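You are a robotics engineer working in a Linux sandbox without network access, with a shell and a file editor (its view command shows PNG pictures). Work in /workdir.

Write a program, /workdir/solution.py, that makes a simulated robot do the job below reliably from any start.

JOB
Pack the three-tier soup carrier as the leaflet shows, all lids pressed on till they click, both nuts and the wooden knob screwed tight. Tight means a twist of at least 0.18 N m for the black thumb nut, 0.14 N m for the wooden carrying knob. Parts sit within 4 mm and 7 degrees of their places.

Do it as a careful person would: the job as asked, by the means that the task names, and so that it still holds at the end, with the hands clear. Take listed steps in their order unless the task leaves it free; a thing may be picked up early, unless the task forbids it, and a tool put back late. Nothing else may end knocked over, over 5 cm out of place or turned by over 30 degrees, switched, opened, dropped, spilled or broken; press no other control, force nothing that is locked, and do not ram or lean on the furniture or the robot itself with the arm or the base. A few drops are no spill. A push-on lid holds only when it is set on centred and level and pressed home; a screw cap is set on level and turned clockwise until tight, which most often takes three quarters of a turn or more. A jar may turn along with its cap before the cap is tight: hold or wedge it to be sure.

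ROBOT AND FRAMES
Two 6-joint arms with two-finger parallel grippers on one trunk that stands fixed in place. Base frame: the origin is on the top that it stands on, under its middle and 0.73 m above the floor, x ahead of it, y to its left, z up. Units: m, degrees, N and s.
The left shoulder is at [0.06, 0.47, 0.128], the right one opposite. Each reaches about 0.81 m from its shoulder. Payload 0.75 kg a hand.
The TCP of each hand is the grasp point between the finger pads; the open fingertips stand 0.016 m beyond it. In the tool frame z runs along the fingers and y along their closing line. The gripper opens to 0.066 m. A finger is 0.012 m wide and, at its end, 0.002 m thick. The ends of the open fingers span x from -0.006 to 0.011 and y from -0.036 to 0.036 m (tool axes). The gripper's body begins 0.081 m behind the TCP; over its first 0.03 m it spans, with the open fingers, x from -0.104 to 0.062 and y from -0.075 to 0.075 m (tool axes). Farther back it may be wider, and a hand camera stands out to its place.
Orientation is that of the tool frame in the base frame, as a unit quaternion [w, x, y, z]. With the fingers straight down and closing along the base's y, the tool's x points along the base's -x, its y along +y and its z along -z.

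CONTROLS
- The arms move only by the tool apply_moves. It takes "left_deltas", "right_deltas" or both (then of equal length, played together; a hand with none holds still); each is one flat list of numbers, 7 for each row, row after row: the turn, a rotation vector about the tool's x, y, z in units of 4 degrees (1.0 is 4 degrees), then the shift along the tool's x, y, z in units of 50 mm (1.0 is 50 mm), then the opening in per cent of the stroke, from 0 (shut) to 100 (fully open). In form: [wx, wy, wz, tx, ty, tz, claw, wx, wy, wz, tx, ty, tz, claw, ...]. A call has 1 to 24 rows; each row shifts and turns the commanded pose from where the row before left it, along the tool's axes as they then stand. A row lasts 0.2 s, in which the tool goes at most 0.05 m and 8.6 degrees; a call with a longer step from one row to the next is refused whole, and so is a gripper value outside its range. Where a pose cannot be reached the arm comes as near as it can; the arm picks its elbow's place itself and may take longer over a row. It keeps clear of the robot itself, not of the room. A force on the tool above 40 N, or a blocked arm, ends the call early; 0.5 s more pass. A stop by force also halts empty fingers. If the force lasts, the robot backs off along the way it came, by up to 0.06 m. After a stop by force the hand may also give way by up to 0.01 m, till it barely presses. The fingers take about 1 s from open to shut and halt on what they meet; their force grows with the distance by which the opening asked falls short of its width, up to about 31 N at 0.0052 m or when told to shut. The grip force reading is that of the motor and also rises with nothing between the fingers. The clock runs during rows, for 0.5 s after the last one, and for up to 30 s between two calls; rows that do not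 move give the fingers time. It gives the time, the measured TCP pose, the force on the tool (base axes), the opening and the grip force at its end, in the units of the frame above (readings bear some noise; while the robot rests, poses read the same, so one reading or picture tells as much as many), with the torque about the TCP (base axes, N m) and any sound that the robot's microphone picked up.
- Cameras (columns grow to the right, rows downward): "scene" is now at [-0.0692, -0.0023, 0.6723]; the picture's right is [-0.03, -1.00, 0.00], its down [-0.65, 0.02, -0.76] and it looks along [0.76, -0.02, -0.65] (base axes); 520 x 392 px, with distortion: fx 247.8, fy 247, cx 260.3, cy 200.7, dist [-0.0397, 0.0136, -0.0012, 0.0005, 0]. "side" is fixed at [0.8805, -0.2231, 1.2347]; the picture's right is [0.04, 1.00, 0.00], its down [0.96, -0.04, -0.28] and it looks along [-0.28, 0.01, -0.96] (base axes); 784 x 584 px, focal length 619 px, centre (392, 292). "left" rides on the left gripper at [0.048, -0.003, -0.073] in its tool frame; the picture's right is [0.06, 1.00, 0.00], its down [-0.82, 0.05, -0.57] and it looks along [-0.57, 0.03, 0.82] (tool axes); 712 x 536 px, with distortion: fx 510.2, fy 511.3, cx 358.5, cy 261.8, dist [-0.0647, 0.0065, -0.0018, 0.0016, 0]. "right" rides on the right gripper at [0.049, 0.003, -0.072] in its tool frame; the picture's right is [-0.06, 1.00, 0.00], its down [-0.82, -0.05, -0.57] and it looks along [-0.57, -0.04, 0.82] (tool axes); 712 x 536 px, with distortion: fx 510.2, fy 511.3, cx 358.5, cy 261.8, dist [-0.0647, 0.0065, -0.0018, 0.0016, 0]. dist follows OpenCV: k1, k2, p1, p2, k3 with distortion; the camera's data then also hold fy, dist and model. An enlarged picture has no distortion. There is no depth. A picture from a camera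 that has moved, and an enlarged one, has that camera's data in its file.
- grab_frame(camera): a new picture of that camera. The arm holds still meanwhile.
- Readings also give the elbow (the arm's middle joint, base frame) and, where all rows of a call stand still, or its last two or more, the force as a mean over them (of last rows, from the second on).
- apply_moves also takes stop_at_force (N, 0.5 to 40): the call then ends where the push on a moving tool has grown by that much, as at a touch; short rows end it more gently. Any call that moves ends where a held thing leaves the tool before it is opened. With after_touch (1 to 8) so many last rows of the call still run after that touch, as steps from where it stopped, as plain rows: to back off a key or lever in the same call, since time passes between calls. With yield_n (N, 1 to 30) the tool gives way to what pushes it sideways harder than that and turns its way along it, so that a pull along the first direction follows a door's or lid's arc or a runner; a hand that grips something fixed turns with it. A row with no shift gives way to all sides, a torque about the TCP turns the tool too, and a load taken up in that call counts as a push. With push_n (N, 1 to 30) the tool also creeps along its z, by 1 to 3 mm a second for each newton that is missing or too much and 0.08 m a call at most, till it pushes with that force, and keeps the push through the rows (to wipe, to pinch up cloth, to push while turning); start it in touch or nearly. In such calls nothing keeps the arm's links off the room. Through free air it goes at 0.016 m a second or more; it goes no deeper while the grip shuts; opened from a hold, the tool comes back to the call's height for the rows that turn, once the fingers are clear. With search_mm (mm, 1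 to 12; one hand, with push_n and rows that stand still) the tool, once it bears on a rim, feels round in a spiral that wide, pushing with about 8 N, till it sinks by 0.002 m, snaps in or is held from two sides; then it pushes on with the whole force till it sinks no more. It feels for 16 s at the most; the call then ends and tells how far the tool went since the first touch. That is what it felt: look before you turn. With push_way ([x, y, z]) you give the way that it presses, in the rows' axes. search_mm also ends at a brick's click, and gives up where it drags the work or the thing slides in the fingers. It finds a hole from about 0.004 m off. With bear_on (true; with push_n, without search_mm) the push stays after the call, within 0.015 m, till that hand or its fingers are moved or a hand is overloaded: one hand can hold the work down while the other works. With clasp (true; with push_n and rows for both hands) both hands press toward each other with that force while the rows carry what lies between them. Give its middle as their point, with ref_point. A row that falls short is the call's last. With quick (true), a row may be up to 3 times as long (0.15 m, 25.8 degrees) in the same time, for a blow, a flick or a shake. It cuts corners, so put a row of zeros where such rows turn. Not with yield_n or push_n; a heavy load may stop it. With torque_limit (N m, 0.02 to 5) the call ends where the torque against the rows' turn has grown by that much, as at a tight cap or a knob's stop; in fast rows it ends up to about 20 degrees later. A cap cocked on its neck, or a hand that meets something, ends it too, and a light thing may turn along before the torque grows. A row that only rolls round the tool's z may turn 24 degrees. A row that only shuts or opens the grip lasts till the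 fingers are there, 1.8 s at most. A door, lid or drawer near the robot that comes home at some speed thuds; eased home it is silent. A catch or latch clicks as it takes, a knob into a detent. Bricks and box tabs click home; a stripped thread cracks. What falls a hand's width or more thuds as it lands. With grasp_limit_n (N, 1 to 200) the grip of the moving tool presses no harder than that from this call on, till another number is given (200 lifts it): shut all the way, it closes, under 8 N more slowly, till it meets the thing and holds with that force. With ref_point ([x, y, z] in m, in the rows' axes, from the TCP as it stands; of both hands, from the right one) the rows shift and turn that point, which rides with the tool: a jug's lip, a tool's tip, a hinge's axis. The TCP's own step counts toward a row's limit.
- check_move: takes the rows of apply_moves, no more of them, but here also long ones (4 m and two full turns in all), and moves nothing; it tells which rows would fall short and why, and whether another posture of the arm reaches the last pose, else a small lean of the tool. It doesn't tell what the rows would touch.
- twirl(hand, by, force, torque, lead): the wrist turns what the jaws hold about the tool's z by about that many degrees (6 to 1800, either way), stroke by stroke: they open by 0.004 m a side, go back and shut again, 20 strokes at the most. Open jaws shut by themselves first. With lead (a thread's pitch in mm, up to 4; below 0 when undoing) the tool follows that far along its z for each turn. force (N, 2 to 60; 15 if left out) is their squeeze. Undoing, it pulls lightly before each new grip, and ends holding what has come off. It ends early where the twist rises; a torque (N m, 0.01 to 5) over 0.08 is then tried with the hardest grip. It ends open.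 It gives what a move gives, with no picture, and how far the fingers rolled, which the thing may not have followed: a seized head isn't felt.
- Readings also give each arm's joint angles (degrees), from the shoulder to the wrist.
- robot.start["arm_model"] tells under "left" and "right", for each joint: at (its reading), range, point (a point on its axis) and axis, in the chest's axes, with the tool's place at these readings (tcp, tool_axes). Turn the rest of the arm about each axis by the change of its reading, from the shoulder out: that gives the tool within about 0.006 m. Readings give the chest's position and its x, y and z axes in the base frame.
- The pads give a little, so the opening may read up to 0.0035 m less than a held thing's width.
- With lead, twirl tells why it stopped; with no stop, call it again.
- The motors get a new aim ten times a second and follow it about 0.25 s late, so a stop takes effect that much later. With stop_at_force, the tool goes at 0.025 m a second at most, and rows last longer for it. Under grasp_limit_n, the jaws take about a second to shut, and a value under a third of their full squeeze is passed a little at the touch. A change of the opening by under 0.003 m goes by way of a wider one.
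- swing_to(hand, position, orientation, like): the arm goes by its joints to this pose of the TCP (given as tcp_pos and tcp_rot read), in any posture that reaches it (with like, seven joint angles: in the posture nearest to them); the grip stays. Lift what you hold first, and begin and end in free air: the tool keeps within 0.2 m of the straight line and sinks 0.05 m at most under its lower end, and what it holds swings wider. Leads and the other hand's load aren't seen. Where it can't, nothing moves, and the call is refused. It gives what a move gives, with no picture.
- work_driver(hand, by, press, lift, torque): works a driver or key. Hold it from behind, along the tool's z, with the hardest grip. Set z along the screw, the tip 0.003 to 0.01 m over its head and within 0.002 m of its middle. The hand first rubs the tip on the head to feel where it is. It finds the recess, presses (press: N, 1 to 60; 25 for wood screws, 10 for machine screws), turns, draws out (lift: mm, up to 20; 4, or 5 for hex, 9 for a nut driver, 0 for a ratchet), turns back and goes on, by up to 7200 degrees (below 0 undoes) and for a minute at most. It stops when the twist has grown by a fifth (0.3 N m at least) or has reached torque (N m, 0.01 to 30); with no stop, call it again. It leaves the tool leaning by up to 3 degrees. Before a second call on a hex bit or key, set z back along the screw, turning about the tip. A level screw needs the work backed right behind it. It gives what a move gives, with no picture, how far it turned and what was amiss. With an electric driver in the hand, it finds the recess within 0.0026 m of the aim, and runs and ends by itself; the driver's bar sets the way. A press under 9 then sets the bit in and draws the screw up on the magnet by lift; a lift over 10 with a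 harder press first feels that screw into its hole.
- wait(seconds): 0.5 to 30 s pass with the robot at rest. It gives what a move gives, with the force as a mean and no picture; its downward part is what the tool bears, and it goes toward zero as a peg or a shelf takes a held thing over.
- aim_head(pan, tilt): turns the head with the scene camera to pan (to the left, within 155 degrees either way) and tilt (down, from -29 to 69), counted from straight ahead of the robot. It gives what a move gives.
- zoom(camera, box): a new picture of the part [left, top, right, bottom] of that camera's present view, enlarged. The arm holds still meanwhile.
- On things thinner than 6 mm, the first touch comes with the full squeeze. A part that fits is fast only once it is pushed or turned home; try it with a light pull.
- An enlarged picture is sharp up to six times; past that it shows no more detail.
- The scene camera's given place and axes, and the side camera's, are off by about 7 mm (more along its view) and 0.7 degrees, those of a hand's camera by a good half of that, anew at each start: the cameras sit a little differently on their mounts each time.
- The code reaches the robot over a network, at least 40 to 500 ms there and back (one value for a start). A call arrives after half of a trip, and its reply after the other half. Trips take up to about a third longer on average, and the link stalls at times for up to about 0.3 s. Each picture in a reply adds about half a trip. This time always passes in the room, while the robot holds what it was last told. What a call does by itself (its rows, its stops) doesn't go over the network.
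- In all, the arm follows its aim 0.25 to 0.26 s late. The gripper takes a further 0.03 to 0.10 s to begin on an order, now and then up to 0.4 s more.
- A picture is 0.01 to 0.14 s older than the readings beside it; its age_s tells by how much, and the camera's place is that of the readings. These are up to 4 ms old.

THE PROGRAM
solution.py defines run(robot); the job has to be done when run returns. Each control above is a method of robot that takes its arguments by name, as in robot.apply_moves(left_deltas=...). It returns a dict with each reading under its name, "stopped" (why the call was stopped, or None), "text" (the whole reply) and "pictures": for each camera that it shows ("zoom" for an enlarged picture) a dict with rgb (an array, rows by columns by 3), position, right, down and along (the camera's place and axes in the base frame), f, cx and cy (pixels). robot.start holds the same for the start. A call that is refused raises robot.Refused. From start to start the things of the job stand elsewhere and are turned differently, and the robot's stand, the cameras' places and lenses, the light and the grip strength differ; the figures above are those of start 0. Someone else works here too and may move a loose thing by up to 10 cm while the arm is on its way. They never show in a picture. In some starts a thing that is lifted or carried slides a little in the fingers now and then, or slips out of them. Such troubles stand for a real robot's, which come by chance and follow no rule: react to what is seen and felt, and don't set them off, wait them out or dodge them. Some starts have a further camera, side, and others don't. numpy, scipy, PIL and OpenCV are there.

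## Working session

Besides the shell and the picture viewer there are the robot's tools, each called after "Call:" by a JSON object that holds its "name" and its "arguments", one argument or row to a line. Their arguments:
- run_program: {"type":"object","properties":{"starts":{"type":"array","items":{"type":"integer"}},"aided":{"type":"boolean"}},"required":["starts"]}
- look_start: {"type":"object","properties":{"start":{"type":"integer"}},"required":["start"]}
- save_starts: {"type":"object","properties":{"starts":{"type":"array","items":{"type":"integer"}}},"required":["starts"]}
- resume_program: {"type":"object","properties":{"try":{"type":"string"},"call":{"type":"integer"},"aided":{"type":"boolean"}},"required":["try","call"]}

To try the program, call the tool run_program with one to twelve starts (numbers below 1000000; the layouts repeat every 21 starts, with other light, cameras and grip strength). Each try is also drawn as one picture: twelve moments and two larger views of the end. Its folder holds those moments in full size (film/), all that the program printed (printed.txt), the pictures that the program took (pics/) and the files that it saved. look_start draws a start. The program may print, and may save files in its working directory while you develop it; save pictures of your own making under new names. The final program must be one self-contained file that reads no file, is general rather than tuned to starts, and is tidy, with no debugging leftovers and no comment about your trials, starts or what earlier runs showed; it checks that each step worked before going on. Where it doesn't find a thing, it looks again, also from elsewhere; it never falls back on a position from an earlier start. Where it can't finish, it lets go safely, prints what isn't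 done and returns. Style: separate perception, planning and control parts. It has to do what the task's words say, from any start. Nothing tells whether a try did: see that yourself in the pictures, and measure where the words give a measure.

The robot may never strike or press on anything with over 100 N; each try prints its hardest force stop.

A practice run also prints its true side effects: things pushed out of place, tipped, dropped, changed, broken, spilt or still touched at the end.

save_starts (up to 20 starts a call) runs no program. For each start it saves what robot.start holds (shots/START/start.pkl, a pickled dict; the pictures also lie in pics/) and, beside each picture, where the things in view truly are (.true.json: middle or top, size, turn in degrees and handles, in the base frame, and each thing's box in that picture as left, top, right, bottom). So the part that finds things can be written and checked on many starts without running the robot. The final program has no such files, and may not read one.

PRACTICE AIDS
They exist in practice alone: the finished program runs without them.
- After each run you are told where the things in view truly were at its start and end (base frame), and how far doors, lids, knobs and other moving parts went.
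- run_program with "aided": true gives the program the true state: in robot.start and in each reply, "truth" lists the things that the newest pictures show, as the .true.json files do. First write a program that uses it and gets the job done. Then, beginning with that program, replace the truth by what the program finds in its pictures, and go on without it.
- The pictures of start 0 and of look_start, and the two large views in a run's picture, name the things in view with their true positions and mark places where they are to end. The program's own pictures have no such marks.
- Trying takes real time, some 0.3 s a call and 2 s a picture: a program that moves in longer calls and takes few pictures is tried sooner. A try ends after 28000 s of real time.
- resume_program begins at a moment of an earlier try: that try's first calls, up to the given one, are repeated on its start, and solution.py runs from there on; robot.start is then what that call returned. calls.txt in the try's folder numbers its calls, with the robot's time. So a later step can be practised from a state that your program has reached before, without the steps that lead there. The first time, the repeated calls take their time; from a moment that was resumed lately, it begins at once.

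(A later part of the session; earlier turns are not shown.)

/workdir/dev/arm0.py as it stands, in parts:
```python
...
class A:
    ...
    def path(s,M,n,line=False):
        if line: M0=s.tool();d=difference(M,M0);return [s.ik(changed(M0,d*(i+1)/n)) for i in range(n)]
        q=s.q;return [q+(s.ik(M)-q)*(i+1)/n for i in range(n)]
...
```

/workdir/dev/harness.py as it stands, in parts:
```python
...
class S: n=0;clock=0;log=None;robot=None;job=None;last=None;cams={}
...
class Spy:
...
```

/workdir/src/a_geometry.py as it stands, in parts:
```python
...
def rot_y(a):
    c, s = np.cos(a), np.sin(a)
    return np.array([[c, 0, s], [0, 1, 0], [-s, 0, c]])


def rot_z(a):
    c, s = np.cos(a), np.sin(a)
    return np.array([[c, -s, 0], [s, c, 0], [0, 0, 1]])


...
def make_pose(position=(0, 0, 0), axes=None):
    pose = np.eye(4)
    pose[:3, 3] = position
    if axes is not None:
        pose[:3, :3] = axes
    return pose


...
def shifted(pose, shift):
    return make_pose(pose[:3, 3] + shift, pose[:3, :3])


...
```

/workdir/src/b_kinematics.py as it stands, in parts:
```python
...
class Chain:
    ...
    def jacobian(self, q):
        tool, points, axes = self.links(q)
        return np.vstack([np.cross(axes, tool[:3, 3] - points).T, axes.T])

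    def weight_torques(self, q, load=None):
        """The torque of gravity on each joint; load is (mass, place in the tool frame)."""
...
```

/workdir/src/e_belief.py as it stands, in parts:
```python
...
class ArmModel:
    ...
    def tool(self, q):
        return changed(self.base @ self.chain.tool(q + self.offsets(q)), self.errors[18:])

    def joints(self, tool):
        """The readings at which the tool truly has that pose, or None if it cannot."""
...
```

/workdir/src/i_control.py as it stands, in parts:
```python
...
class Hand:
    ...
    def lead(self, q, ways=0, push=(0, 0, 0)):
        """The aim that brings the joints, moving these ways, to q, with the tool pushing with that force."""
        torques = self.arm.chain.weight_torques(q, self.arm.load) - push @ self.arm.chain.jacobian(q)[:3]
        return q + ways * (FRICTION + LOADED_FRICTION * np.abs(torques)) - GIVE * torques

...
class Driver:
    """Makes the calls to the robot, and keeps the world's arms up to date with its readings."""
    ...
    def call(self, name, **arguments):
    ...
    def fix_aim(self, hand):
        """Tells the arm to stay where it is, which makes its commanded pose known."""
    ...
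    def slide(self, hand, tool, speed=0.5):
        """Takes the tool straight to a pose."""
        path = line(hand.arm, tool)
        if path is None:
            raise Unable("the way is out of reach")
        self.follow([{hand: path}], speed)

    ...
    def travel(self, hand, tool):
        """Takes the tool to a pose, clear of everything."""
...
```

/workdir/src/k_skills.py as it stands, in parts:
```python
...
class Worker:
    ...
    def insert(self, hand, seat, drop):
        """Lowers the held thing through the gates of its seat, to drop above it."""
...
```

```bash
cd /workdir && cat src/k_skills.py src/l_job.py dev/harness.py dev/ed.py lg
```

```text
from j_looking import *

# =============================================================================
# Control: taking, placing, pressing and screwing
# =============================================================================

SQUEEZES = {ROLL: 3, POT: 14, PHIAL: 14}
HOVER = 3.5 * MM


def guide_points(thing):
    """The points of a held thing that have to meet their places, in the tool frame."""
    reach = ROD_X * MM if thing.kind.period and thing.kind is not SPOON else 0
    return apply(thing.relative, [[reach, 0, 0], [-reach, 0, 0]])


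def fits_grip(kind, grip, opening):
    """Tells whether shut fingers stand as they do around such a thing."""
    least = 0.6 * grip.width if kind is ROLL else max(grip.width - 6 * MM, 0.4 * grip.width)
    return least < opening < grip.width + 4 * MM


class Worker:
    """The skills of the hands. Each one checks its result, and raises Unable where that is not as it should be."""

    def __init__(self, robot):
        self.driver = Driver(robot)
        self.looker = Looker(self.driver)
        self.world, self.filter, self.hands = self.driver.world, self.driver.world.filter, self.driver.hands

    def check(self, hand, thing, spread, all_eyes=False):
        """Looks at a thing that may have moved by spread, and then allows for more; tells whether it was found."""
        for stretch in (1, 4):
            self.filter.loosen(thing, stretch * spread)
            if self.looker.look(thing, hand, all_eyes or stretch > 1):
                return True
        return False

    def check_held(self, hand, spread, all_eyes=False):
        if not fits_grip(hand.held.kind, hand.grip, hand.arm.opening) or not self.check(hand, hand.held, spread, all_eyes):
            raise Unable(f"the {hand.held.name} is not in the hand as it should be")

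    def check_standing(self, hand, thing, spread, all_eyes=False):
        if not self.check(hand, thing, spread, all_eyes):
            self.looker.strays.add(thing)
        if self.looker.strays:
            raise Unable(f"the {next(iter(self.looker.strays)).name} is not where it was")

    def inspect(self, hand, thing, tool, spread, all_eyes=False):
        """Takes the open hand, turned about as the tool pose, to where it sees a thing well, and checks the thing."""
        hand.opening = FULL_OPENING
        middle = (thing.middle + apply(tool, PAD)) / 2
        self.looker.go_to_any(hand, viewpoints(self.world, hand.arm, middle, thing.kind.shape.radius, tool))
        self.check_standing(hand, thing, spread, all_eyes)

    def reach_for(self, hand, thing, end, opening):
        """Brings the open fingers down around a thing, with a last look on the way."""
        hand.opening, grip = opening, inverse(thing.pose) @ end.tool
        self.driver.travel(hand, shifted(end.tool, end.rise * UP))
        for rise in (min(end.rise, 0.025), 0):
            tool = shifted(end.tool, apply(thing.pose @ grip, PAD) - apply(end.tool, PAD) + rise * UP)
            self.driver.slide(hand, tool)
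            self.driver.settle(hand, tool, [PAD], (1.8 if rise and end.cost < 1.2 else 1.1) * MM)
            if rise and thing.kind in SMALL_KINDS:
                self.check_standing(hand, thing, sigmas(0.3, 0.1, 0.1, 0.1))

    def take(self, move):
        thing, grip, hand = move.thing, move.grip, self.hands[move.arm]
        self.looker.use(hand)
        self.inspect(hand, thing, move.take.tool, sigmas(0.7, 0.1, 0.2, 0.7))
        end = plan_end(self.world, hand.arm, thing, likenesses(thing.kind, thing.pose), grip, SPREAD_TO_TAKE)
        self.reach_for(hand, thing, end, grip.width + SPREAD_TO_TAKE)
        self.driver.set_fingers([hand], 0, SQUEEZES.get(thing.kind, 200))
        if not fits_grip(thing.kind, grip, hand.arm.opening):
            self.driver.set_fingers([hand], grip.width + SPREAD_TO_TAKE)
            raise Unable(f"the fingers missed the {thing.name}")
        self.note_grasp(hand, thing, grip)
        self.driver.lift(hand, end.tool[2, 3] + end.rise)
        self.check_held(hand, sigmas(1.5, 1.5, 3, 3), thing.kind not in SMALL_KINDS)
        return hand

    def note_grasp(self, hand, thing, grip):
        """From now on the thing rides with the hand, drawn to the middle between the fingers."""
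        self.filter.attach(thing, hand.arm)
        thing.relative = nearest_likeness(thing.kind, thing.relative, inverse(grip.tool))
        thing.relative = shifted(thing.relative, apply(thing.relative @ grip.tool, PAD) * [0, -1, 0])
        thing.guise = squashed(ROLL, hand.arm.opening) if thing.kind is ROLL else None
        hand.held, hand.grip, thing.seated = thing, grip, False
        hand.arm.load = (thing.kind.mass, apply(thing.relative, thing.kind.shape.middle))

    def note_release(self, hand, base):
        self.filter.attach(hand.held, base)
        hand.held.guise = hand.held = hand.grip = hand.arm.load = None

    def bring_over(self, hand, move):
        """Takes the held thing to above its goal; returns the end there."""
        thing = hand.held
        poses = likenesses(thing.kind, move.goal, 0 if move.last else move.grip.slouch)
        end = plan_end(self.world, hand.arm, thing, poses, move.grip._replace(tool=inverse(thing.relative)), SPREAD_TO_LEAVE)
        self.driver.travel(hand, shifted(end.tool, end.rise * UP))
        return end

    def pass_gate(self, hand, gate, depth):
        """Lines the held thing up over an edge and lowers it past; tells whether it went."""
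        thing, arm = hand.held, hand.arm
        for rough in (True, False):
            q = arm.joints(nearest_likeness(thing.kind, gate.pose, thing.pose) @ inverse(thing.relative))
            if q is None:
                raise Unable("the place is out of reach")
            hover = arm.tool(arm.lowered(q, -HOVER))
            if rough:
                self.driver.slide(hand, hover)
                self.check_held(hand, sigmas(0.3, 0.3, 0.4, 0.4), True)
        self.driver.settle(hand, hover, guide_points(thing), 0.4 * gate.play)
        self.driver.sink(hand, thing.pose[2, 3] - gate.pose[2, 3] + depth)
        self.check_held(hand, sigmas(0.7, 1, 1.5, 1), thing.kind not in SMALL_KINDS)
        return (apply(arm.pose, guide_points(thing))[:, 2] - gate.pose[2, 3]).max() < -0.4 * depth

    def insert(self, hand, seat, drop):
        """Lowers the held thing through the gates of its seat, to drop above it."""
        thing = hand.held
        self.check_held(hand, sigmas(1, 1, 1.5, 1.5), True)
        for gate in seat.gates:
            depth = gate.pose[2, 3] - seat.pose[2, 3] - drop
            if depth > MM and not any(self.pass_gate(hand, gate, min(depth + MM, 8 * MM)) for _ in range(4)):
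                raise Unable(f"the {thing.name} does not go in")
        tool = shifted(nearest_likeness(thing.kind, seat.pose, thing.pose), (drop - 0.5 * MM) * UP) @ inverse(thing.relative)
        if hand.arm.pose[2, 3] > tool[2, 3] + 2.5 * MM and thing.kind not in (NUT, KNOB):
            self.driver.slide(hand, tool, 0.35)
        if thing.kind is ROLL:
            self.driver.settle(hand, tool, guide_points(thing), 0.9 * MM)

    def press(self, hand, seat):
        """Presses the held lid home, ever harder until it clicks."""
        for force in (5, 10, 15, 20, 26):
            clicked = self.driver.push(hand, force)
            self.check(hand, hand.held, sigmas(0.7, 1.5, 1.5, 1))
            print('  PUSH', force, clicked, difference(hand.held.pose, nearest_likeness(hand.held.kind, seat.pose, hand.held.pose)) / np.repeat([MM, DEG], 3))
            if clicked:
                return

    def let_go(self, hand, end, place, base=None):
        """Leaves the held thing at a place, and checks how it has come to rest."""
        thing = hand.held
        self.driver.set_fingers([hand], hand.grip.width + SPREAD_TO_LEAVE)
        self.note_release(hand, base)
        pose = make_pose([*thing.pose[:2, 3], place[2, 3]], nearest_likeness(thing.kind, place, thing.pose)[:3, :3])
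        thing.relative = inverse(base.pose) @ pose if base else pose
        self.driver.lift(hand, end.tool[2, 3] + end.rise)
        self.inspect(hand, thing, end.tool, sigmas(1.5, 1, 1.5, 1.5), True)

    def put_down(self, hand, end):
        """Sets the held thing down at a resting place."""
        thing = hand.held
        goal = end.tool @ thing.relative
        self.driver.travel(hand, shifted(end.tool, end.rise * UP))
        self.check(hand, thing, sigmas(1, 1, 1.5, 1.5))
        self.driver.slide(hand, shifted(goal, -0.5 * MM * UP) @ inverse(thing.relative), 0.35)
        slouch = hand.grip.slouch
        self.let_go(hand, end, shifted(goal @ make_pose(axes=rot_y(-slouch)), -UP * thing.kind.foot * np.sin(slouch)))

    def carry(self, frame, station):
        """Lifts the frame by its rods with both hands, and sets it down at the station."""
        grips = {self.hands[arm]: grip for arm, grip in plan_carry(self.world, frame, station).items()}
        self.looker.busy = set(grips)
        for hand, grip in grips.items():
            self.inspect(hand, frame, frame.pose @ grip.tool, sigmas(0.7, 0.1, 0.05, 0.7))
        for hand, grip in grips.items():
            self.reach_for(hand, frame, End(0, frame.pose @ grip.tool, ROD_RISE), 0.035)
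        try:
            self.driver.set_fingers(grips, 0)
            if not all(fits_grip(FRAME, grip, hand.arm.opening) for hand, grip in grips.items()):
                raise Unable("the fingers missed the frame")
            legs = carrying_legs(grips, frame.pose, station)
            for hand in grips:
                hand.arm.load = (FRAME.mass / 2, PAD)
            self.driver.follow(legs, 0.35)
            frame.relative = station
        finally:
            for hand in grips:
                hand.arm.load = None
            self.driver.relax(grips)
            self.driver.set_fingers(grips, 0.04)
        for hand in grips:
            self.driver.lift(hand, hand.arm.pose[2, 3] + ROD_RISE)
        for hand, grip in grips.items():
            self.inspect(hand, frame, frame.pose @ grip.tool, sigmas(2, 0.1, 0.05, 1.5))

    def recover(self):
        """After a mishap: frees the hands, and finds whatever has strayed."""
        for hand in self.looker.busy:
            if hand.held and not fits_grip(hand.held.kind, hand.grip, hand.arm.opening):
                self.looker.strays.add(hand.held)
                hand.opening = hand.grip.width + SPREAD_TO_LEAVE
                self.note_release(hand, None)
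            self.driver.lift(hand, hand.arm.pose[2, 3] + clearing_rise(Room(self.world, hand.arm), hand.load))
            if hand.held:
                self.put_down(hand, plan_rest(self.world, hand.arm, hand.held, hand.grip._replace(tool=inverse(hand.held.relative))))
        while self.looker.strays:
            self.looker.find_again(next(iter(self.looker.strays)))
from k_skills import *

# =============================================================================
# The job
# =============================================================================

TRIES = 7


class Job:
    """Sets the frame where the hands can work in it, and packs it step by step."""

    def __init__(self, robot):
        self.worker = Worker(robot)
        self.world = self.worker.world
        self.frame = self.world.of(FRAME)[0]
        self.plan, self.seats = None, []

    def persist(self, step, *arguments):
        """Repeats a step until it tells that it is done, recovering from mishaps on the way."""
        trouble = None
        for _ in range(TRIES):
            try:
                if trouble:
                    self.worker.recover()
                    trouble = None
                if step(*arguments):
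                    return
            except Unable as mishap:
                trouble = mishap
        raise trouble or Unable("it does not come right")

    def set_aside(self, thing):
        move = plan_move(self.world, thing, self.plan.finishes[thing.kind], self.plan.reserved)
        hand = self.worker.take(move)
        self.worker.put_down(hand, self.worker.bring_over(hand, move))
        return True

    def move_frame(self):
        for thing in self.world.of(*SMALL_KINDS):
            if thing.found and self.plan.in_the_way(thing):
                self.persist(self.set_aside, thing)
        self.worker.carry(self.frame, self.plan.station)
        return True

    def fill(self, seat):
        """Makes one move toward filling a seat; tells whether it is filled."""
        if seat.filled:
            return True
        thing = seat.part = seat.part or loose(self.world, seat.kind)[0]
        move = plan_move(self.world, thing, last_stop(rooms_without(self.world, thing), seat))
        drop = move.goal[2, 3] - seat.pose[2, 3]
        hand = self.worker.take(move)
        end = self.worker.bring_over(hand, move)
        if not move.last:
            self.worker.put_down(hand, end)
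            return False
        self.worker.insert(hand, seat, drop)
        if seat.kind in (POT_LID, STEEL_LID):
            self.worker.press(hand, seat)
        self.worker.let_go(hand, end, seat.pose, seat.base)
        thing.seated = True
        return seat.filled

    def run(self):
        self.worker.looker.survey()
        self.mark('surveyed')
        self.go_on()

    def go_on(self):
        if not self.plan:
            self.plan = plan_station(self.world)
            for thing in self.plan.early:
                self.persist(self.set_aside, thing)
            self.persist(self.move_frame)
            for thing in self.plan.late:
                if thing not in self.plan.early:
                    self.persist(self.set_aside, thing)
            self.mark('carried')
        for number, seat in enumerate(leaflet_seats(self.frame)):
            if number < len(self.seats):
                seat.part = self.seats[number].part
                continue
            self.persist(self.fill, seat)
            seat.part.seated = True
            self.seats.append(seat)
            self.mark('done')

    def mark(self, name):
        pass
"""Dev wrapper: logging to log.txt, overlays in ov/, checkpoints for resume."""
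import os;os.environ['OMP_NUM_THREADS']=os.environ['OPENBLAS_NUM_THREADS']='1'
import sys,pickle,time,re,glob,shutil,traceback
if os.path.basename(os.getcwd())!='workdir' and not os.path.exists('src'): shutil.copytree('/workdir/src','src',ignore=shutil.ignore_patterns('__pycache__'))
sys.path.insert(0,os.path.abspath('src'));sys.dont_write_bytecode=True
from l_job import *
import c_parts,l_job,k_skills,h_grips,j_looking
cv2.setNumThreads(1);np.set_printoptions(precision=1,suppress=True,linewidth=200,floatmode='fixed')
class S: n=0;clock=0;log=None;robot=None;job=None;last=None;cams={}
UN=np.repeat([MM,DEG],3)
def f1(v): return '['+' '.join('%.1f'%x for x in np.ravel(v))+']'
def log(*a):
    if S.log is None: S.log=open('log.txt','w',buffering=1)
    print(S.n,'%.0fs'%S.clock,*[f1(x) if isinstance(x,np.ndarray) else x for x in a],file=S.log)
class Spy:
    def __init__(s,r): s.r=r;s.start=r.start;s.Refused=r.Refused
    def __getattr__(s,name):
        def f(**a):
            S.n+=1
            try: r=getattr(s.r,name)(**a)
            except s.Refused as e: log('REFUSED',name,e);raise
            S.last=r
            if 'clock' in r:
                S.clock=r['clock']
                ex=[x for x in r['text'].split('\n') if not re.match(r'(clock|left_|right_|chest|head pan|left joints allow|right joints allow|stops so far)',x) and 'mean' not in x]
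                if ex: log('TEXT',name,ex)
            return r
        return f
class P(pickle.Pickler):
    def persistent_id(s,o):
        if isinstance(o,Kind): return next((k for k,v in vars(c_parts).items() if v is o),'sq%f'%(2*o.shape.high[1]))
        if isinstance(o,Spy): return 'robot'
        if isinstance(o,(Patch,Shape)): return 'none'
class U(pickle.Unpickler):
    def persistent_load(s,k): return S.robot if k=='robot' else None if k=='none' else squashed(ROLL,float(k[2:])) if k[:2]=='sq' else getattr(c_parts,k)
def mark(job,name):
    if 'clock' not in S.last: job.worker.driver.call('wait',seconds=.5)
    os.makedirs('ck',exist_ok=True);P(open(f'ck/{S.n}_{S.clock:.1f}_{name}.pkl','wb')).dump(job);log('MARK',name,'cpu',round(time.process_time()))
    if name=='surveyed': P(open('world.pkl','wb')).dump(job.world);log('missing',[t.name for t in job.world.things if not t.found])
def wrapm(cls,name,before=None,after=None):
    o=getattr(cls,name)
    def f(*a,**k):
        c=before and before(*a,**k)
        r=o(*a,**k)
        if after: after(c,r,*a,**k)
        return r
    setattr(cls,name,f)
def overlay(W,v,fits):
    im=v.rgb[...,::-1].copy();p=Patch.__new__(Patch);p.view,p.pose,p.rgb,p.f,p.centre=v,v.pose,v.rgb,v.f,v.centre
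    for t,f in fits.items():
        px=p.outline((t.guise or t.kind).shape,t.pose,f.things[v],4)[1]
        for x,y in np.rint(px).astype(int): im[y,x]=(0,255,0) if f.good else (0,0,255)
    os.makedirs('ov',exist_ok=True);cv2.imwrite(f'ov/{S.n}.jpg',im,[cv2.IMWRITE_JPEG_QUALITY,92,cv2.IMWRITE_JPEG_SAMPLING_FACTOR,cv2.IMWRITE_JPEG_SAMPLING_FACTOR_444])
def obs(c,fits,W,v,things):
    if getattr(S,'target',None) not in fits: return
    f=fits[S.target];bad=[f'{t.name} q{g.quality:.2f} v{g.seen:.2f} s{g.surprise:.0f}' for t,g in fits.items() if t is not S.target and not g.good and g.seen>.3]
    log('    see',v.camera.name,S.target.name,'ok' if f.good else 'BAD',f'q{f.quality:.2f} v{f.seen:.2f} s{f.surprise:.1f}',f.change/UN,f'+{sum(g.good for g in fits.values())-f.good}',*bad);overlay(W,v,fits)
wrapm(World,'observe',None,obs)
wrapm(Looker,'look',lambda s,t,*a,**k:setattr(S,'target',t),lambda *a,**k:setattr(S,'target',None))
wrapm(Driver,'settle',lambda s,h,tool,pts,tol:(S.n,(apply(h.arm.pose,pts)-apply(tool,pts)).mean(0)/MM),lambda c,r,s,h,tool,pts,tol:log('    settle',S.n-c[0],c[1],'->',(apply(h.arm.pose,pts)-apply(tool,pts)).mean(0)/MM) if S.n>c[0] else 0)
wrapm(Driver,'set_fingers',None,lambda c,r,s,hs,o,*a,**k:o or log('    fingers',np.array([h.arm.opening/MM for h in hs])))
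def gdesc(g): return 'pitch %.0f at %s'%(np.arctan2(-g.tool[2,0],-g.tool[2,2])/DEG,f1(g.tool[:3,3]/MM))
wrapm(Worker,'take',lambda s,m:log('MOVE',m.thing.name,s.hands[m.arm].side,gdesc(m.grip),'cost %.1f/%.1f'%(m.take.cost,m.cost),m.thing.pose[:3,3]/MM,'tilt %.0f'%(tilt_of(m.thing.pose)/DEG),'->',m.goal[:3,3]/MM,'SEAT' if m.last else 'rest'))
wrapm(Worker,'pass_gate',None,lambda c,r,s,h,g,*a:log('  gate',r,difference(h.held.pose,nearest_likeness(h.held.kind,g.pose,h.held.pose))/UN))
wrapm(Driver,'relax',lambda s,hs:[log('    force',np.array(s.reading[h.side+'_ft_force']),'z %.1f'%(h.arm.pose[2,3]/MM)) for h in hs])
wrapm(Job,'fill',None,lambda c,r,j,s:s.part.found and s.part.parent is s.base and log('SEAT',s.kind.name,r,difference(s.part.pose,nearest_likeness(s.kind,s.pose,s.part.pose))/UN))
k_skills.print=l_job.print=log
def rec(c,r,s,aims,**k):
    with open('servo.pkl','ab') as f:
        for h in aims: pickle.dump(dict(n=S.n,t0=c[1],t=S.clock,side=h.side,q0=c[0][h][0],aim0=c[0][h][1],aims=np.array(aims[h]),q=h.arm.q,tau=h.arm.chain.weight_torques(h.arm.q,h.arm.load),who=[x.name for x in traceback.extract_stack()[-6:-1]],opt=k,ft=np.r_[s.reading[h.side+'_ft_force'],s.reading[h.side+'_ft_torque']]),f)
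wrapm(Driver,'play',lambda s,aims,**k:({h:(h.arm.q,h.aim) for h in aims},S.clock),rec)
oi=Unable.__init__
def ui(s,*a): oi(s,*a);log('UNABLE',*a,[f.name for f in traceback.extract_stack()[-5:-1]])
Unable.__init__=ui
Job.mark=mark
def load(robot):
    S.robot=Spy(robot);S.last=robot.start;S.clock=robot.start['clock']
    for f in sorted(glob.glob('/workdir/runs/*/ck/*.pkl'),key=lambda f:(round(abs(float(os.path.basename(f).split('_')[1])-S.clock),1),-os.path.getmtime(f)))[:6]:
        job=U(open(f,'rb')).load();r=job.worker.driver.reading
        if max(norm(np.subtract(r[h+'_tcp_pos'],robot.start[h+'_tcp_pos'])) for h in SIDES)<.003:
            S.n=int(os.path.basename(f).split('_')[0]);S.job=job;vars(job.worker.looker).setdefault('busy',set());log('resumed',f);return job
    raise Exception('no checkpoint')
def main(robot,resume=None):
    try:
        if robot.start['clock']>1: job=load(robot);(resume or Job.go_on)(job)
        else: S.robot=Spy(robot);S.job=Job(S.robot);S.job.run()
    except Exception: log(traceback.format_exc()[-900:]);print(traceback.format_exc()[-100:])
def sub(f,a,b):
    import glob
    f=glob.glob(f'/workdir/src/{f}*.py')[0] if len(f)==1 else f
    s=open(f).read();assert s.count(a)==1,(f,s.count(a),a);open(f,'w').write(s.replace(a,b))
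def redef(f,name,new):
    """replace a def/class (name or Class.method) by new text"""
    import glob,ast
    f=glob.glob(f'/workdir/src/{f}*.py')[0];s=open(f).read();n=ast.parse(s)
    for part in name.split('.'): n=[x for x in n.body if getattr(x,'name',0)==part][0]
    L=s.split('\n');a=min([n.lineno]+[d.lineno for d in n.decorator_list])-1
    L[a:n.end_lineno+(0 if new else 1)]=new.strip('\n').split('\n') if new else [];open(f,'w').write('\n'.join(L))
#!/bin/bash
# lg [run number] [start]: log of a run
d=$(ls -d /workdir/runs/${1:-*}_start${2:-*} | tail -1); cut -c1-${W:-190} $d/log.txt | grep -v MARK
```

```bash
cd /workdir && cat solution.py dev/sw.py dev/fake.py; ls runs | tail -20
```

```text
import sys;sys.path.insert(0,'/workdir/dev')
from harness import *
def run(robot):
  S.robot=Spy(robot);d=Driver(S.robot);out=[];rng=np.random.default_rng(1)
  for h,pos in [(h,p) for h in d.hands.values() for p in ([[.40,-.14,.22],[.35,-.33,.2]] if h.side=='right' else [[.42,.16,.24]])]:
    C=h.arm.chain;s=h.side
    d.fix_aim(h);T=make_pose(pos,rot_z(-.7*np.sign(pos[1]))@rot_y(np.pi-.2));d.slide(h,shifted(h.arm.pose,UP*.04));d.travel(h,shifted(T,.02*UP))
    q0=C.joints(shifted(T,.02*UP))
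    def note(m):
        r=d.reading;out.append(dict(m=m,s=s,pos=pos,aim=h.aim,q=h.arm.q,F=np.r_[r.get(s+'_mean force',r[s+'_ft_force']),r[s+'_ft_torque']],tau=C.weight_torques(h.arm.q),J=C.jacobian(h.arm.q),t=S.clock))
    def swing(aim,m):
        t=C.tool(aim);d.call('swing_to',hand=s,position=t[:3,3].tolist(),orientation=np.roll(Rotation.from_matrix(t[:3,:3]).as_quat(),1).tolist(),like=list(d.reading[s+'_joint angles']));h.aim=aim;note(m)
    note('start')
    for i in range(30):
        goal=q0+rng.normal(size=6)*[.15,.2,.3,.4,.4,.5]*DEG*(1+3*(i%5==0))
        swing(h.lead(goal,np.sign(goal-h.arm.q)*rng.uniform(.7,1.3,6)),'kick')
        if i%3==0: d.call('wait',seconds=.5);note('wait')
        if i%3==1: swing(h.lead(h.arm.q),'relax')
        if i%6==1: d.set_fingers([h],rng.uniform(.02,.06));note('fing');d.call('wait',seconds=2);note('rest')
  pickle.dump(out,open('out.pkl','wb'))
import pickle,numpy as np,glob,cv2
np.set_printoptions(precision=2,suppress=True,linewidth=200,sign=' ',floatmode='fixed')
G=np.radians([0.2, 0.125, 0.12, 0.7, 0.9, 1.5])
im=np.full((900,1800,3),255,np.uint8)
for row,f in enumerate(sorted(glob.glob('/workdir/runs/024_*/out.pkl'))):
    O=pickle.load(open(f,'rb'));print(f)
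    for c,pos in enumerate(dict.fromkeys(tuple(o['pos']) for o in O)):
        P=[(a,b) for a,b in zip(O,O[1:]) if tuple(b['pos'])==pos and b['m']=='kick']
        x=np.degrees([b['aim']+G*b['tau']-a['q'] for a,b in P]);y=np.degrees([b['q']-a['q'] for a,b in P]);lag=x-y
        up=np.array([np.median(lag[y[:,j]>.12,j]) for j in range(6)]);dn=np.array([np.median(lag[y[:,j]<-.12,j]) for j in range(6)])
        sd=np.std(y-(x-np.clip(x,dn,up)),0)
        print(P[0][1]['s'][0],P[0][1]['tau'][1:3],'bias',(up+dn)/2,'band',(up-dn)/2,'sd',sd)
        for j in range(6):
            cv2.line(im,(j*300,row*300+150),(j*300+290,row*300+150),(200,200,200));cv2.line(im,(j*300+150,row*300),(j*300+150,row*300+290),(200,200,200))
            k=[200,70,100,120,120,120][j]
            for a,b in zip(x[:,j],y[:,j]):
                if abs(a*k)<148: cv2.circle(im,(int(j*300+150+a*k),int(row*300+150-b*k)),2,[(255,0,0),(0,150,0),(0,0,255)][c],-1)
    for m in ('kick','wait','relax','fing','rest'):
        D=np.array([np.r_[(b['J']@(b['q']-a['q']))[:3]*1e3,b['t']-a['t']] for a,b in zip(O,O[1:]) if b['m']==m]);print('  ',m,np.sqrt((D**2).mean(0)),end='')
    print()
cv2.imwrite('/tmp/m.png',im)
"""blind dry run: python dev/fake.py S  (log in /tmp/fakeS/log.txt)"""
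import sys;sys.path.insert(0,'/workdir/dev')
from harness import *
import harness
class Fake:
    class Refused(Exception): pass
    def __init__(s,W):
        s.C={h:a.chain for h,a in W.arms.items()};s.q={h:a.q.copy() for h,a in W.arms.items()};s.cmd={h:s.C[h].tool(s.q[h]) for h in SIDES};s.o={h:FULL_OPENING for h in SIDES};s.t=0;s.W=W;s.width=0;s.start=s.read()
    def read(s):
        r=dict(clock=s.t,stopped=None,text='clock')
        for h in SIDES:
            T,Pp,_=s.C[h].links(s.q[h]);r.update({h+'_tcp_pos':T[:3,3],h+'_tcp_rot':np.roll(Rotation.from_matrix(T[:3,:3]).as_quat(),1),h+'_elbow':Pp[2],h+'_opening':s.o[h],h+'_joint angles':np.insert(s.q[h]*JOINT_SIGNS[h]/DEG,2,0),h+'_ft_force':np.zeros(3),h+'_ft_torque':np.zeros(3)})
        return r
    def swing_to(s,hand,position,orientation,like): s.cmd[hand]=make_pose(position,Rotation.from_quat(np.roll(orientation,-1)).as_matrix());s.t+=1;return s.read()
    def wait(s,seconds): s.t+=seconds;return s.read()
    def apply_moves(s,**a):
        for h in SIDES:
            R=np.reshape(a.get(h+'_deltas',[]),(-1,7));assert len(R)<=24
            if len(R): s.t+=len(R)*.2+.8
            for r in R:
                assert norm(r[3:6])<=1 and (norm(r[:3])*4<=8.6*(1+2*a.get('quick',0)) or abs(r[2])<=6 and norm(r[[0,1,3,4,5]])<1e-6),r
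                s.cmd[h]=s.cmd[h]@make_pose(r[3:6]*.05,rotation(r[:3]*4*DEG));c=s.C[h].joints(s.cmd[h]);t=s.C[h].weight_torques(c,s.W.arms[h].load);c=c+GIVE*t;b=FRICTION+LOADED_FRICTION*abs(t)
                s.q[h]=np.clip(s.q[h],c-b,c+b);s.o[h]=r[6]/100*FULL_OPENING or s.width
        return s.read()
if __name__=='__main__':
  for st in sys.argv[1:]:
    W=U(open(sorted(glob.glob(f'/workdir/runs/*_start{st}/world.pkl'))[-1],'rb')).load();os.makedirs(f'/tmp/fake{st}',exist_ok=True);os.chdir(f'/tmp/fake{st}');S.log=None;S.n=0
    F=Fake(W);S.robot=Spy(F)
    def dinit(s,robot): s.robot,s.reading,s.world=robot,F.start,W;s.hands={a:Hand(h,a) for h,a in W.arms.items()}
    def linit(s,d): s.driver,s.world,s.busy,s.strays=d,W,set(),set()
    Driver.__init__=dinit;Looker.__init__=linit;Looker.survey=lambda s:0;Looker.look=lambda *a,**k:True;Job.mark=lambda *a:0;Driver.push=lambda *a:True
    wrapm(Worker,'take',lambda s,m:setattr(F,'width',m.grip.width-MM));wrapm(Worker,'carry',lambda *a:setattr(F,'width',.009))
    if os.path.exists('/workdir/dev/fakex.py'): exec(open('/workdir/dev/fakex.py').read())
    t=time.time()
    try: Job(S.robot).run()
    except Exception: print(traceback.format_exc()[-600:])
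    L=open('log.txt').read();print(st,'calls',S.n,'sim',round(F.t),'cpu',round(time.time()-t),'moves',L.count('MOVE'),[l for l in L.split('\n') if 'UNABLE' in l][:8])
014_start5
014_start6
014_start7
014_start8
014_start9
015_start0
016_start0
017_start0
018_start0
019_start0
020_start0
021_start0
021_start1
021_start3
021_start5
022_start3
023_start3
024_start0
024_start3
024_start5
```

```bash
cd /workdir && cat > solution.py <<'EOF'
import sys;sys.path.insert(0,'/workdir/dev')
from harness import *
def run(robot):
  S.robot=Spy(robot);d=Driver(S.robot);out=[];rng=np.random.default_rng(1)
  for h,pos in [(h,p) for h in d.hands.values() for p in ([[.40,-.14,.22]] if h.side=='right' else [[.42,.16,.24]])]:
    C=h.arm.chain;s=h.side
    d.fix_aim(h);T=make_pose(pos,rot_z(-.7*np.sign(pos[1]))@rot_y(np.pi-.2));d.slide(h,shifted(h.arm.pose,UP*.04));d.travel(h,shifted(T,.02*UP))
    q0=C.joints(shifted(T,.02*UP))
    def note(m):
        r=d.reading;out.append(dict(m=m,s=s,pos=pos,aim=h.aim,q=h.arm.q,F=np.r_[r.get(s+'_mean force',r[s+'_ft_force']),r[s+'_ft_torque']],tau=C.weight_torques(h.arm.q),J=C.jacobian(h.arm.q),t=S.clock,text=r['text'] if len(out)<4 else ''))
    def swing(aim,m,exact=False):
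        like=np.insert(aim*JOINT_SIGNS[s]/DEG,2,0).tolist() if exact else list(d.reading[s+'_joint angles'])
        t=C.tool(aim);d.call('swing_to',hand=s,position=t[:3,3].tolist(),orientation=np.roll(Rotation.from_matrix(t[:3,:3]).as_quat(),1).tolist(),like=like);h.aim=aim;note(m)
    note('start')
    for i in range(40):
        goal=q0+rng.normal(size=6)*[.15,.2,.3,.4,.4,.5]*DEG*(1+3*(i%5==0))
        swing(h.lead(goal,np.sign(goal-h.arm.q)*rng.uniform(.7,1.3,6)),'kickx' if i%2 else 'kick',i%2)
    for i in range(4):
        swing(h.lead(h.arm.q,.6*(-1)**i),'off',True)
        for w in (1,2,4,8): d.call('wait',seconds=w);note('creep')
    base=h.arm.q.copy()
    for sg in (1,-1):
      for i in range(10):
        swing(h.lead(base,sg)+sg*i*np.array([.04,.04,.06,.1,.1,.1])*DEG,'ramp',True)
  pickle.dump(out,open('out.pkl','wb'))
EOF
```

```text
(no output)
```

Call:
{"name": "run_program", "arguments": {
  "starts": [0,3]
}}

```text
start 0: the program ran to its end; ended at 299 s after 169 calls; force stops 0; side effects: none; picture: runs/025_start0/film.png
truly, at the start (base frame, m): carrier frame middle [0.51, -0.05, 0.093], turned 90.0 degrees; blue tin middle [0.445, -0.41, 0.034], turned 90.0 degrees; green tin middle [0.63, -0.45, 0.034], turned -112.0 degrees; red soup tin middle [0.372, 0.348, 0.034], turned -65.0 degrees; mini roll middle [0.371, -0.11, 0.015], turned -133.0 degrees; mini roll middle [0.441, -0.202, 0.024], turned 17.0 degrees; mini roll middle [0.715, -0.258, 0.015], turned 21.0 degrees; mini roll middle [0.326, -0.276, 0.015], turned 127.0 degrees; chutney pot middle [0.582, -0.276, 0.024], turned -179.0 degrees; oil phial middle [0.667, 0.199, 0.028], turned 148.0 degrees; chutney pot middle [0.555, -0.204, 0.024], turned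 90.0 degrees; oil phial middle [0.505, 0.239, 0.028], turned 171.0 degrees; carrier yoke middle [0.467, 0.143, 0.026], turned 180.0 degrees; carrier spoon middle [0.544, 0.217, 0.083], turned 90.0 degrees; chutney lid middle [0.664, -0.118, 0.008], turned 25.0 degrees; chutney lid middle [0.64, -0.203, 0.017], turned 90.0 degrees
truly, at the end (base frame, m): carrier frame middle [0.51, -0.05, 0.093], turned 90.0 degrees; blue tin middle [0.445, -0.41, 0.034], turned 90.0 degrees; green tin middle [0.63, -0.45, 0.034], turned -112.0 degrees; red soup tin middle [0.372, 0.348, 0.034], turned -65.0 degrees; mini roll middle [0.371, -0.11, 0.015], turned -133.0 degrees; mini roll middle [0.441, -0.202, 0.024], turned 17.0 degrees; mini roll middle [0.715, -0.258, 0.015], turned 21.0 degrees; mini roll middle [0.326, -0.276, 0.015], turned 127.0 degrees; chutney pot middle [0.582, -0.276, 0.024], turned -179.0 degrees; oil phial middle [0.667, 0.199, 0.028], turned 148.0 degrees; chutney pot middle [0.555, -0.204, 0.024], turned 90.0 degrees; oil phial middle [0.505, 0.239, 0.028], turned 171.0 degrees; carrier yoke middle [0.467, 0.143, 0.026], turned 180.0 degrees; carrier spoon middle [0.544, 0.217, 0.083], turned 90.0 degrees; chutney lid middle [0.664, -0.118, 0.008], turned 25.0 degrees; chutney lid middle [0.64, -0.203, 0.017], turned 90.0 degrees

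start 3: the program ran to its end; ended at 257 s after 168 calls; force stops 0; side effects: none; picture: runs/025_start3/film.png
truly, at the start (base frame, m): carrier frame middle [0.51, -0.05, 0.093], turned 90.0 degrees; blue tin middle [0.385, -0.475, 0.034], turned 102.0 degrees; green tin middle [0.634, -0.449, 0.034], turned -107.0 degrees; red soup tin middle [0.347, 0.279, 0.032], turned 175.0 degrees; mini roll middle [0.34, -0.316, 0.015], turned 170.0 degrees; mini roll middle [0.381, -0.181, 0.024], turned 131.0 degrees; mini roll middle [0.431, -0.33, 0.024], turned -81.0 degrees; mini roll middle [0.474, -0.205, 0.024], turned 90.0 degrees; chutney pot middle [0.54, -0.18, 0.024], turned 34.0 degrees; oil phial middle [0.387, -0.118, 0.019], turned -29.0 degrees; chutney pot middle [0.674, -0.018, 0.015], turned -67.0 degrees; oil phial middle [0.509, 0.281, 0.028], turned 9.0 degrees; carrier yoke middle [0.466, 0.113, 0.026], turned -179.0 degrees; carrier spoon middle [0.541, 0.19, 0.083], turned 91.0 degrees; chutney lid middle [0.64, -0.273, 0.017], turned 90.0 degrees; chutney lid middle [0.633, -0.192, 0.017], turned 78.0 degrees
truly, at the end (base frame, m): carrier frame middle [0.51, -0.05, 0.093], turned 90.0 degrees; blue tin middle [0.385, -0.475, 0.034], turned 102.0 degrees; green tin middle [0.634, -0.449, 0.034], turned -107.0 degrees; red soup tin middle [0.347, 0.279, 0.032], turned 175.0 degrees; mini roll middle [0.34, -0.316, 0.015], turned 170.0 degrees; mini roll middle [0.381, -0.181, 0.024], turned 131.0 degrees; mini roll middle [0.431, -0.33, 0.024], turned -81.0 degrees; mini roll middle [0.474, -0.205, 0.024], turned 90.0 degrees; chutney pot middle [0.54, -0.18, 0.024], turned 34.0 degrees; oil phial middle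 [0.387, -0.118, 0.019], turned -29.0 degrees; chutney pot middle [0.674, -0.018, 0.015], turned -67.0 degrees; oil phial middle [0.509, 0.281, 0.028], turned 9.0 degrees; carrier yoke middle [0.466, 0.113, 0.026], turned -179.0 degrees; carrier spoon middle [0.541, 0.19, 0.083], turned 91.0 degrees; chutney lid middle [0.64, -0.273, 0.017], turned 90.0 degrees; chutney lid middle [0.633, -0.192, 0.017], turned 78.0 degrees
```

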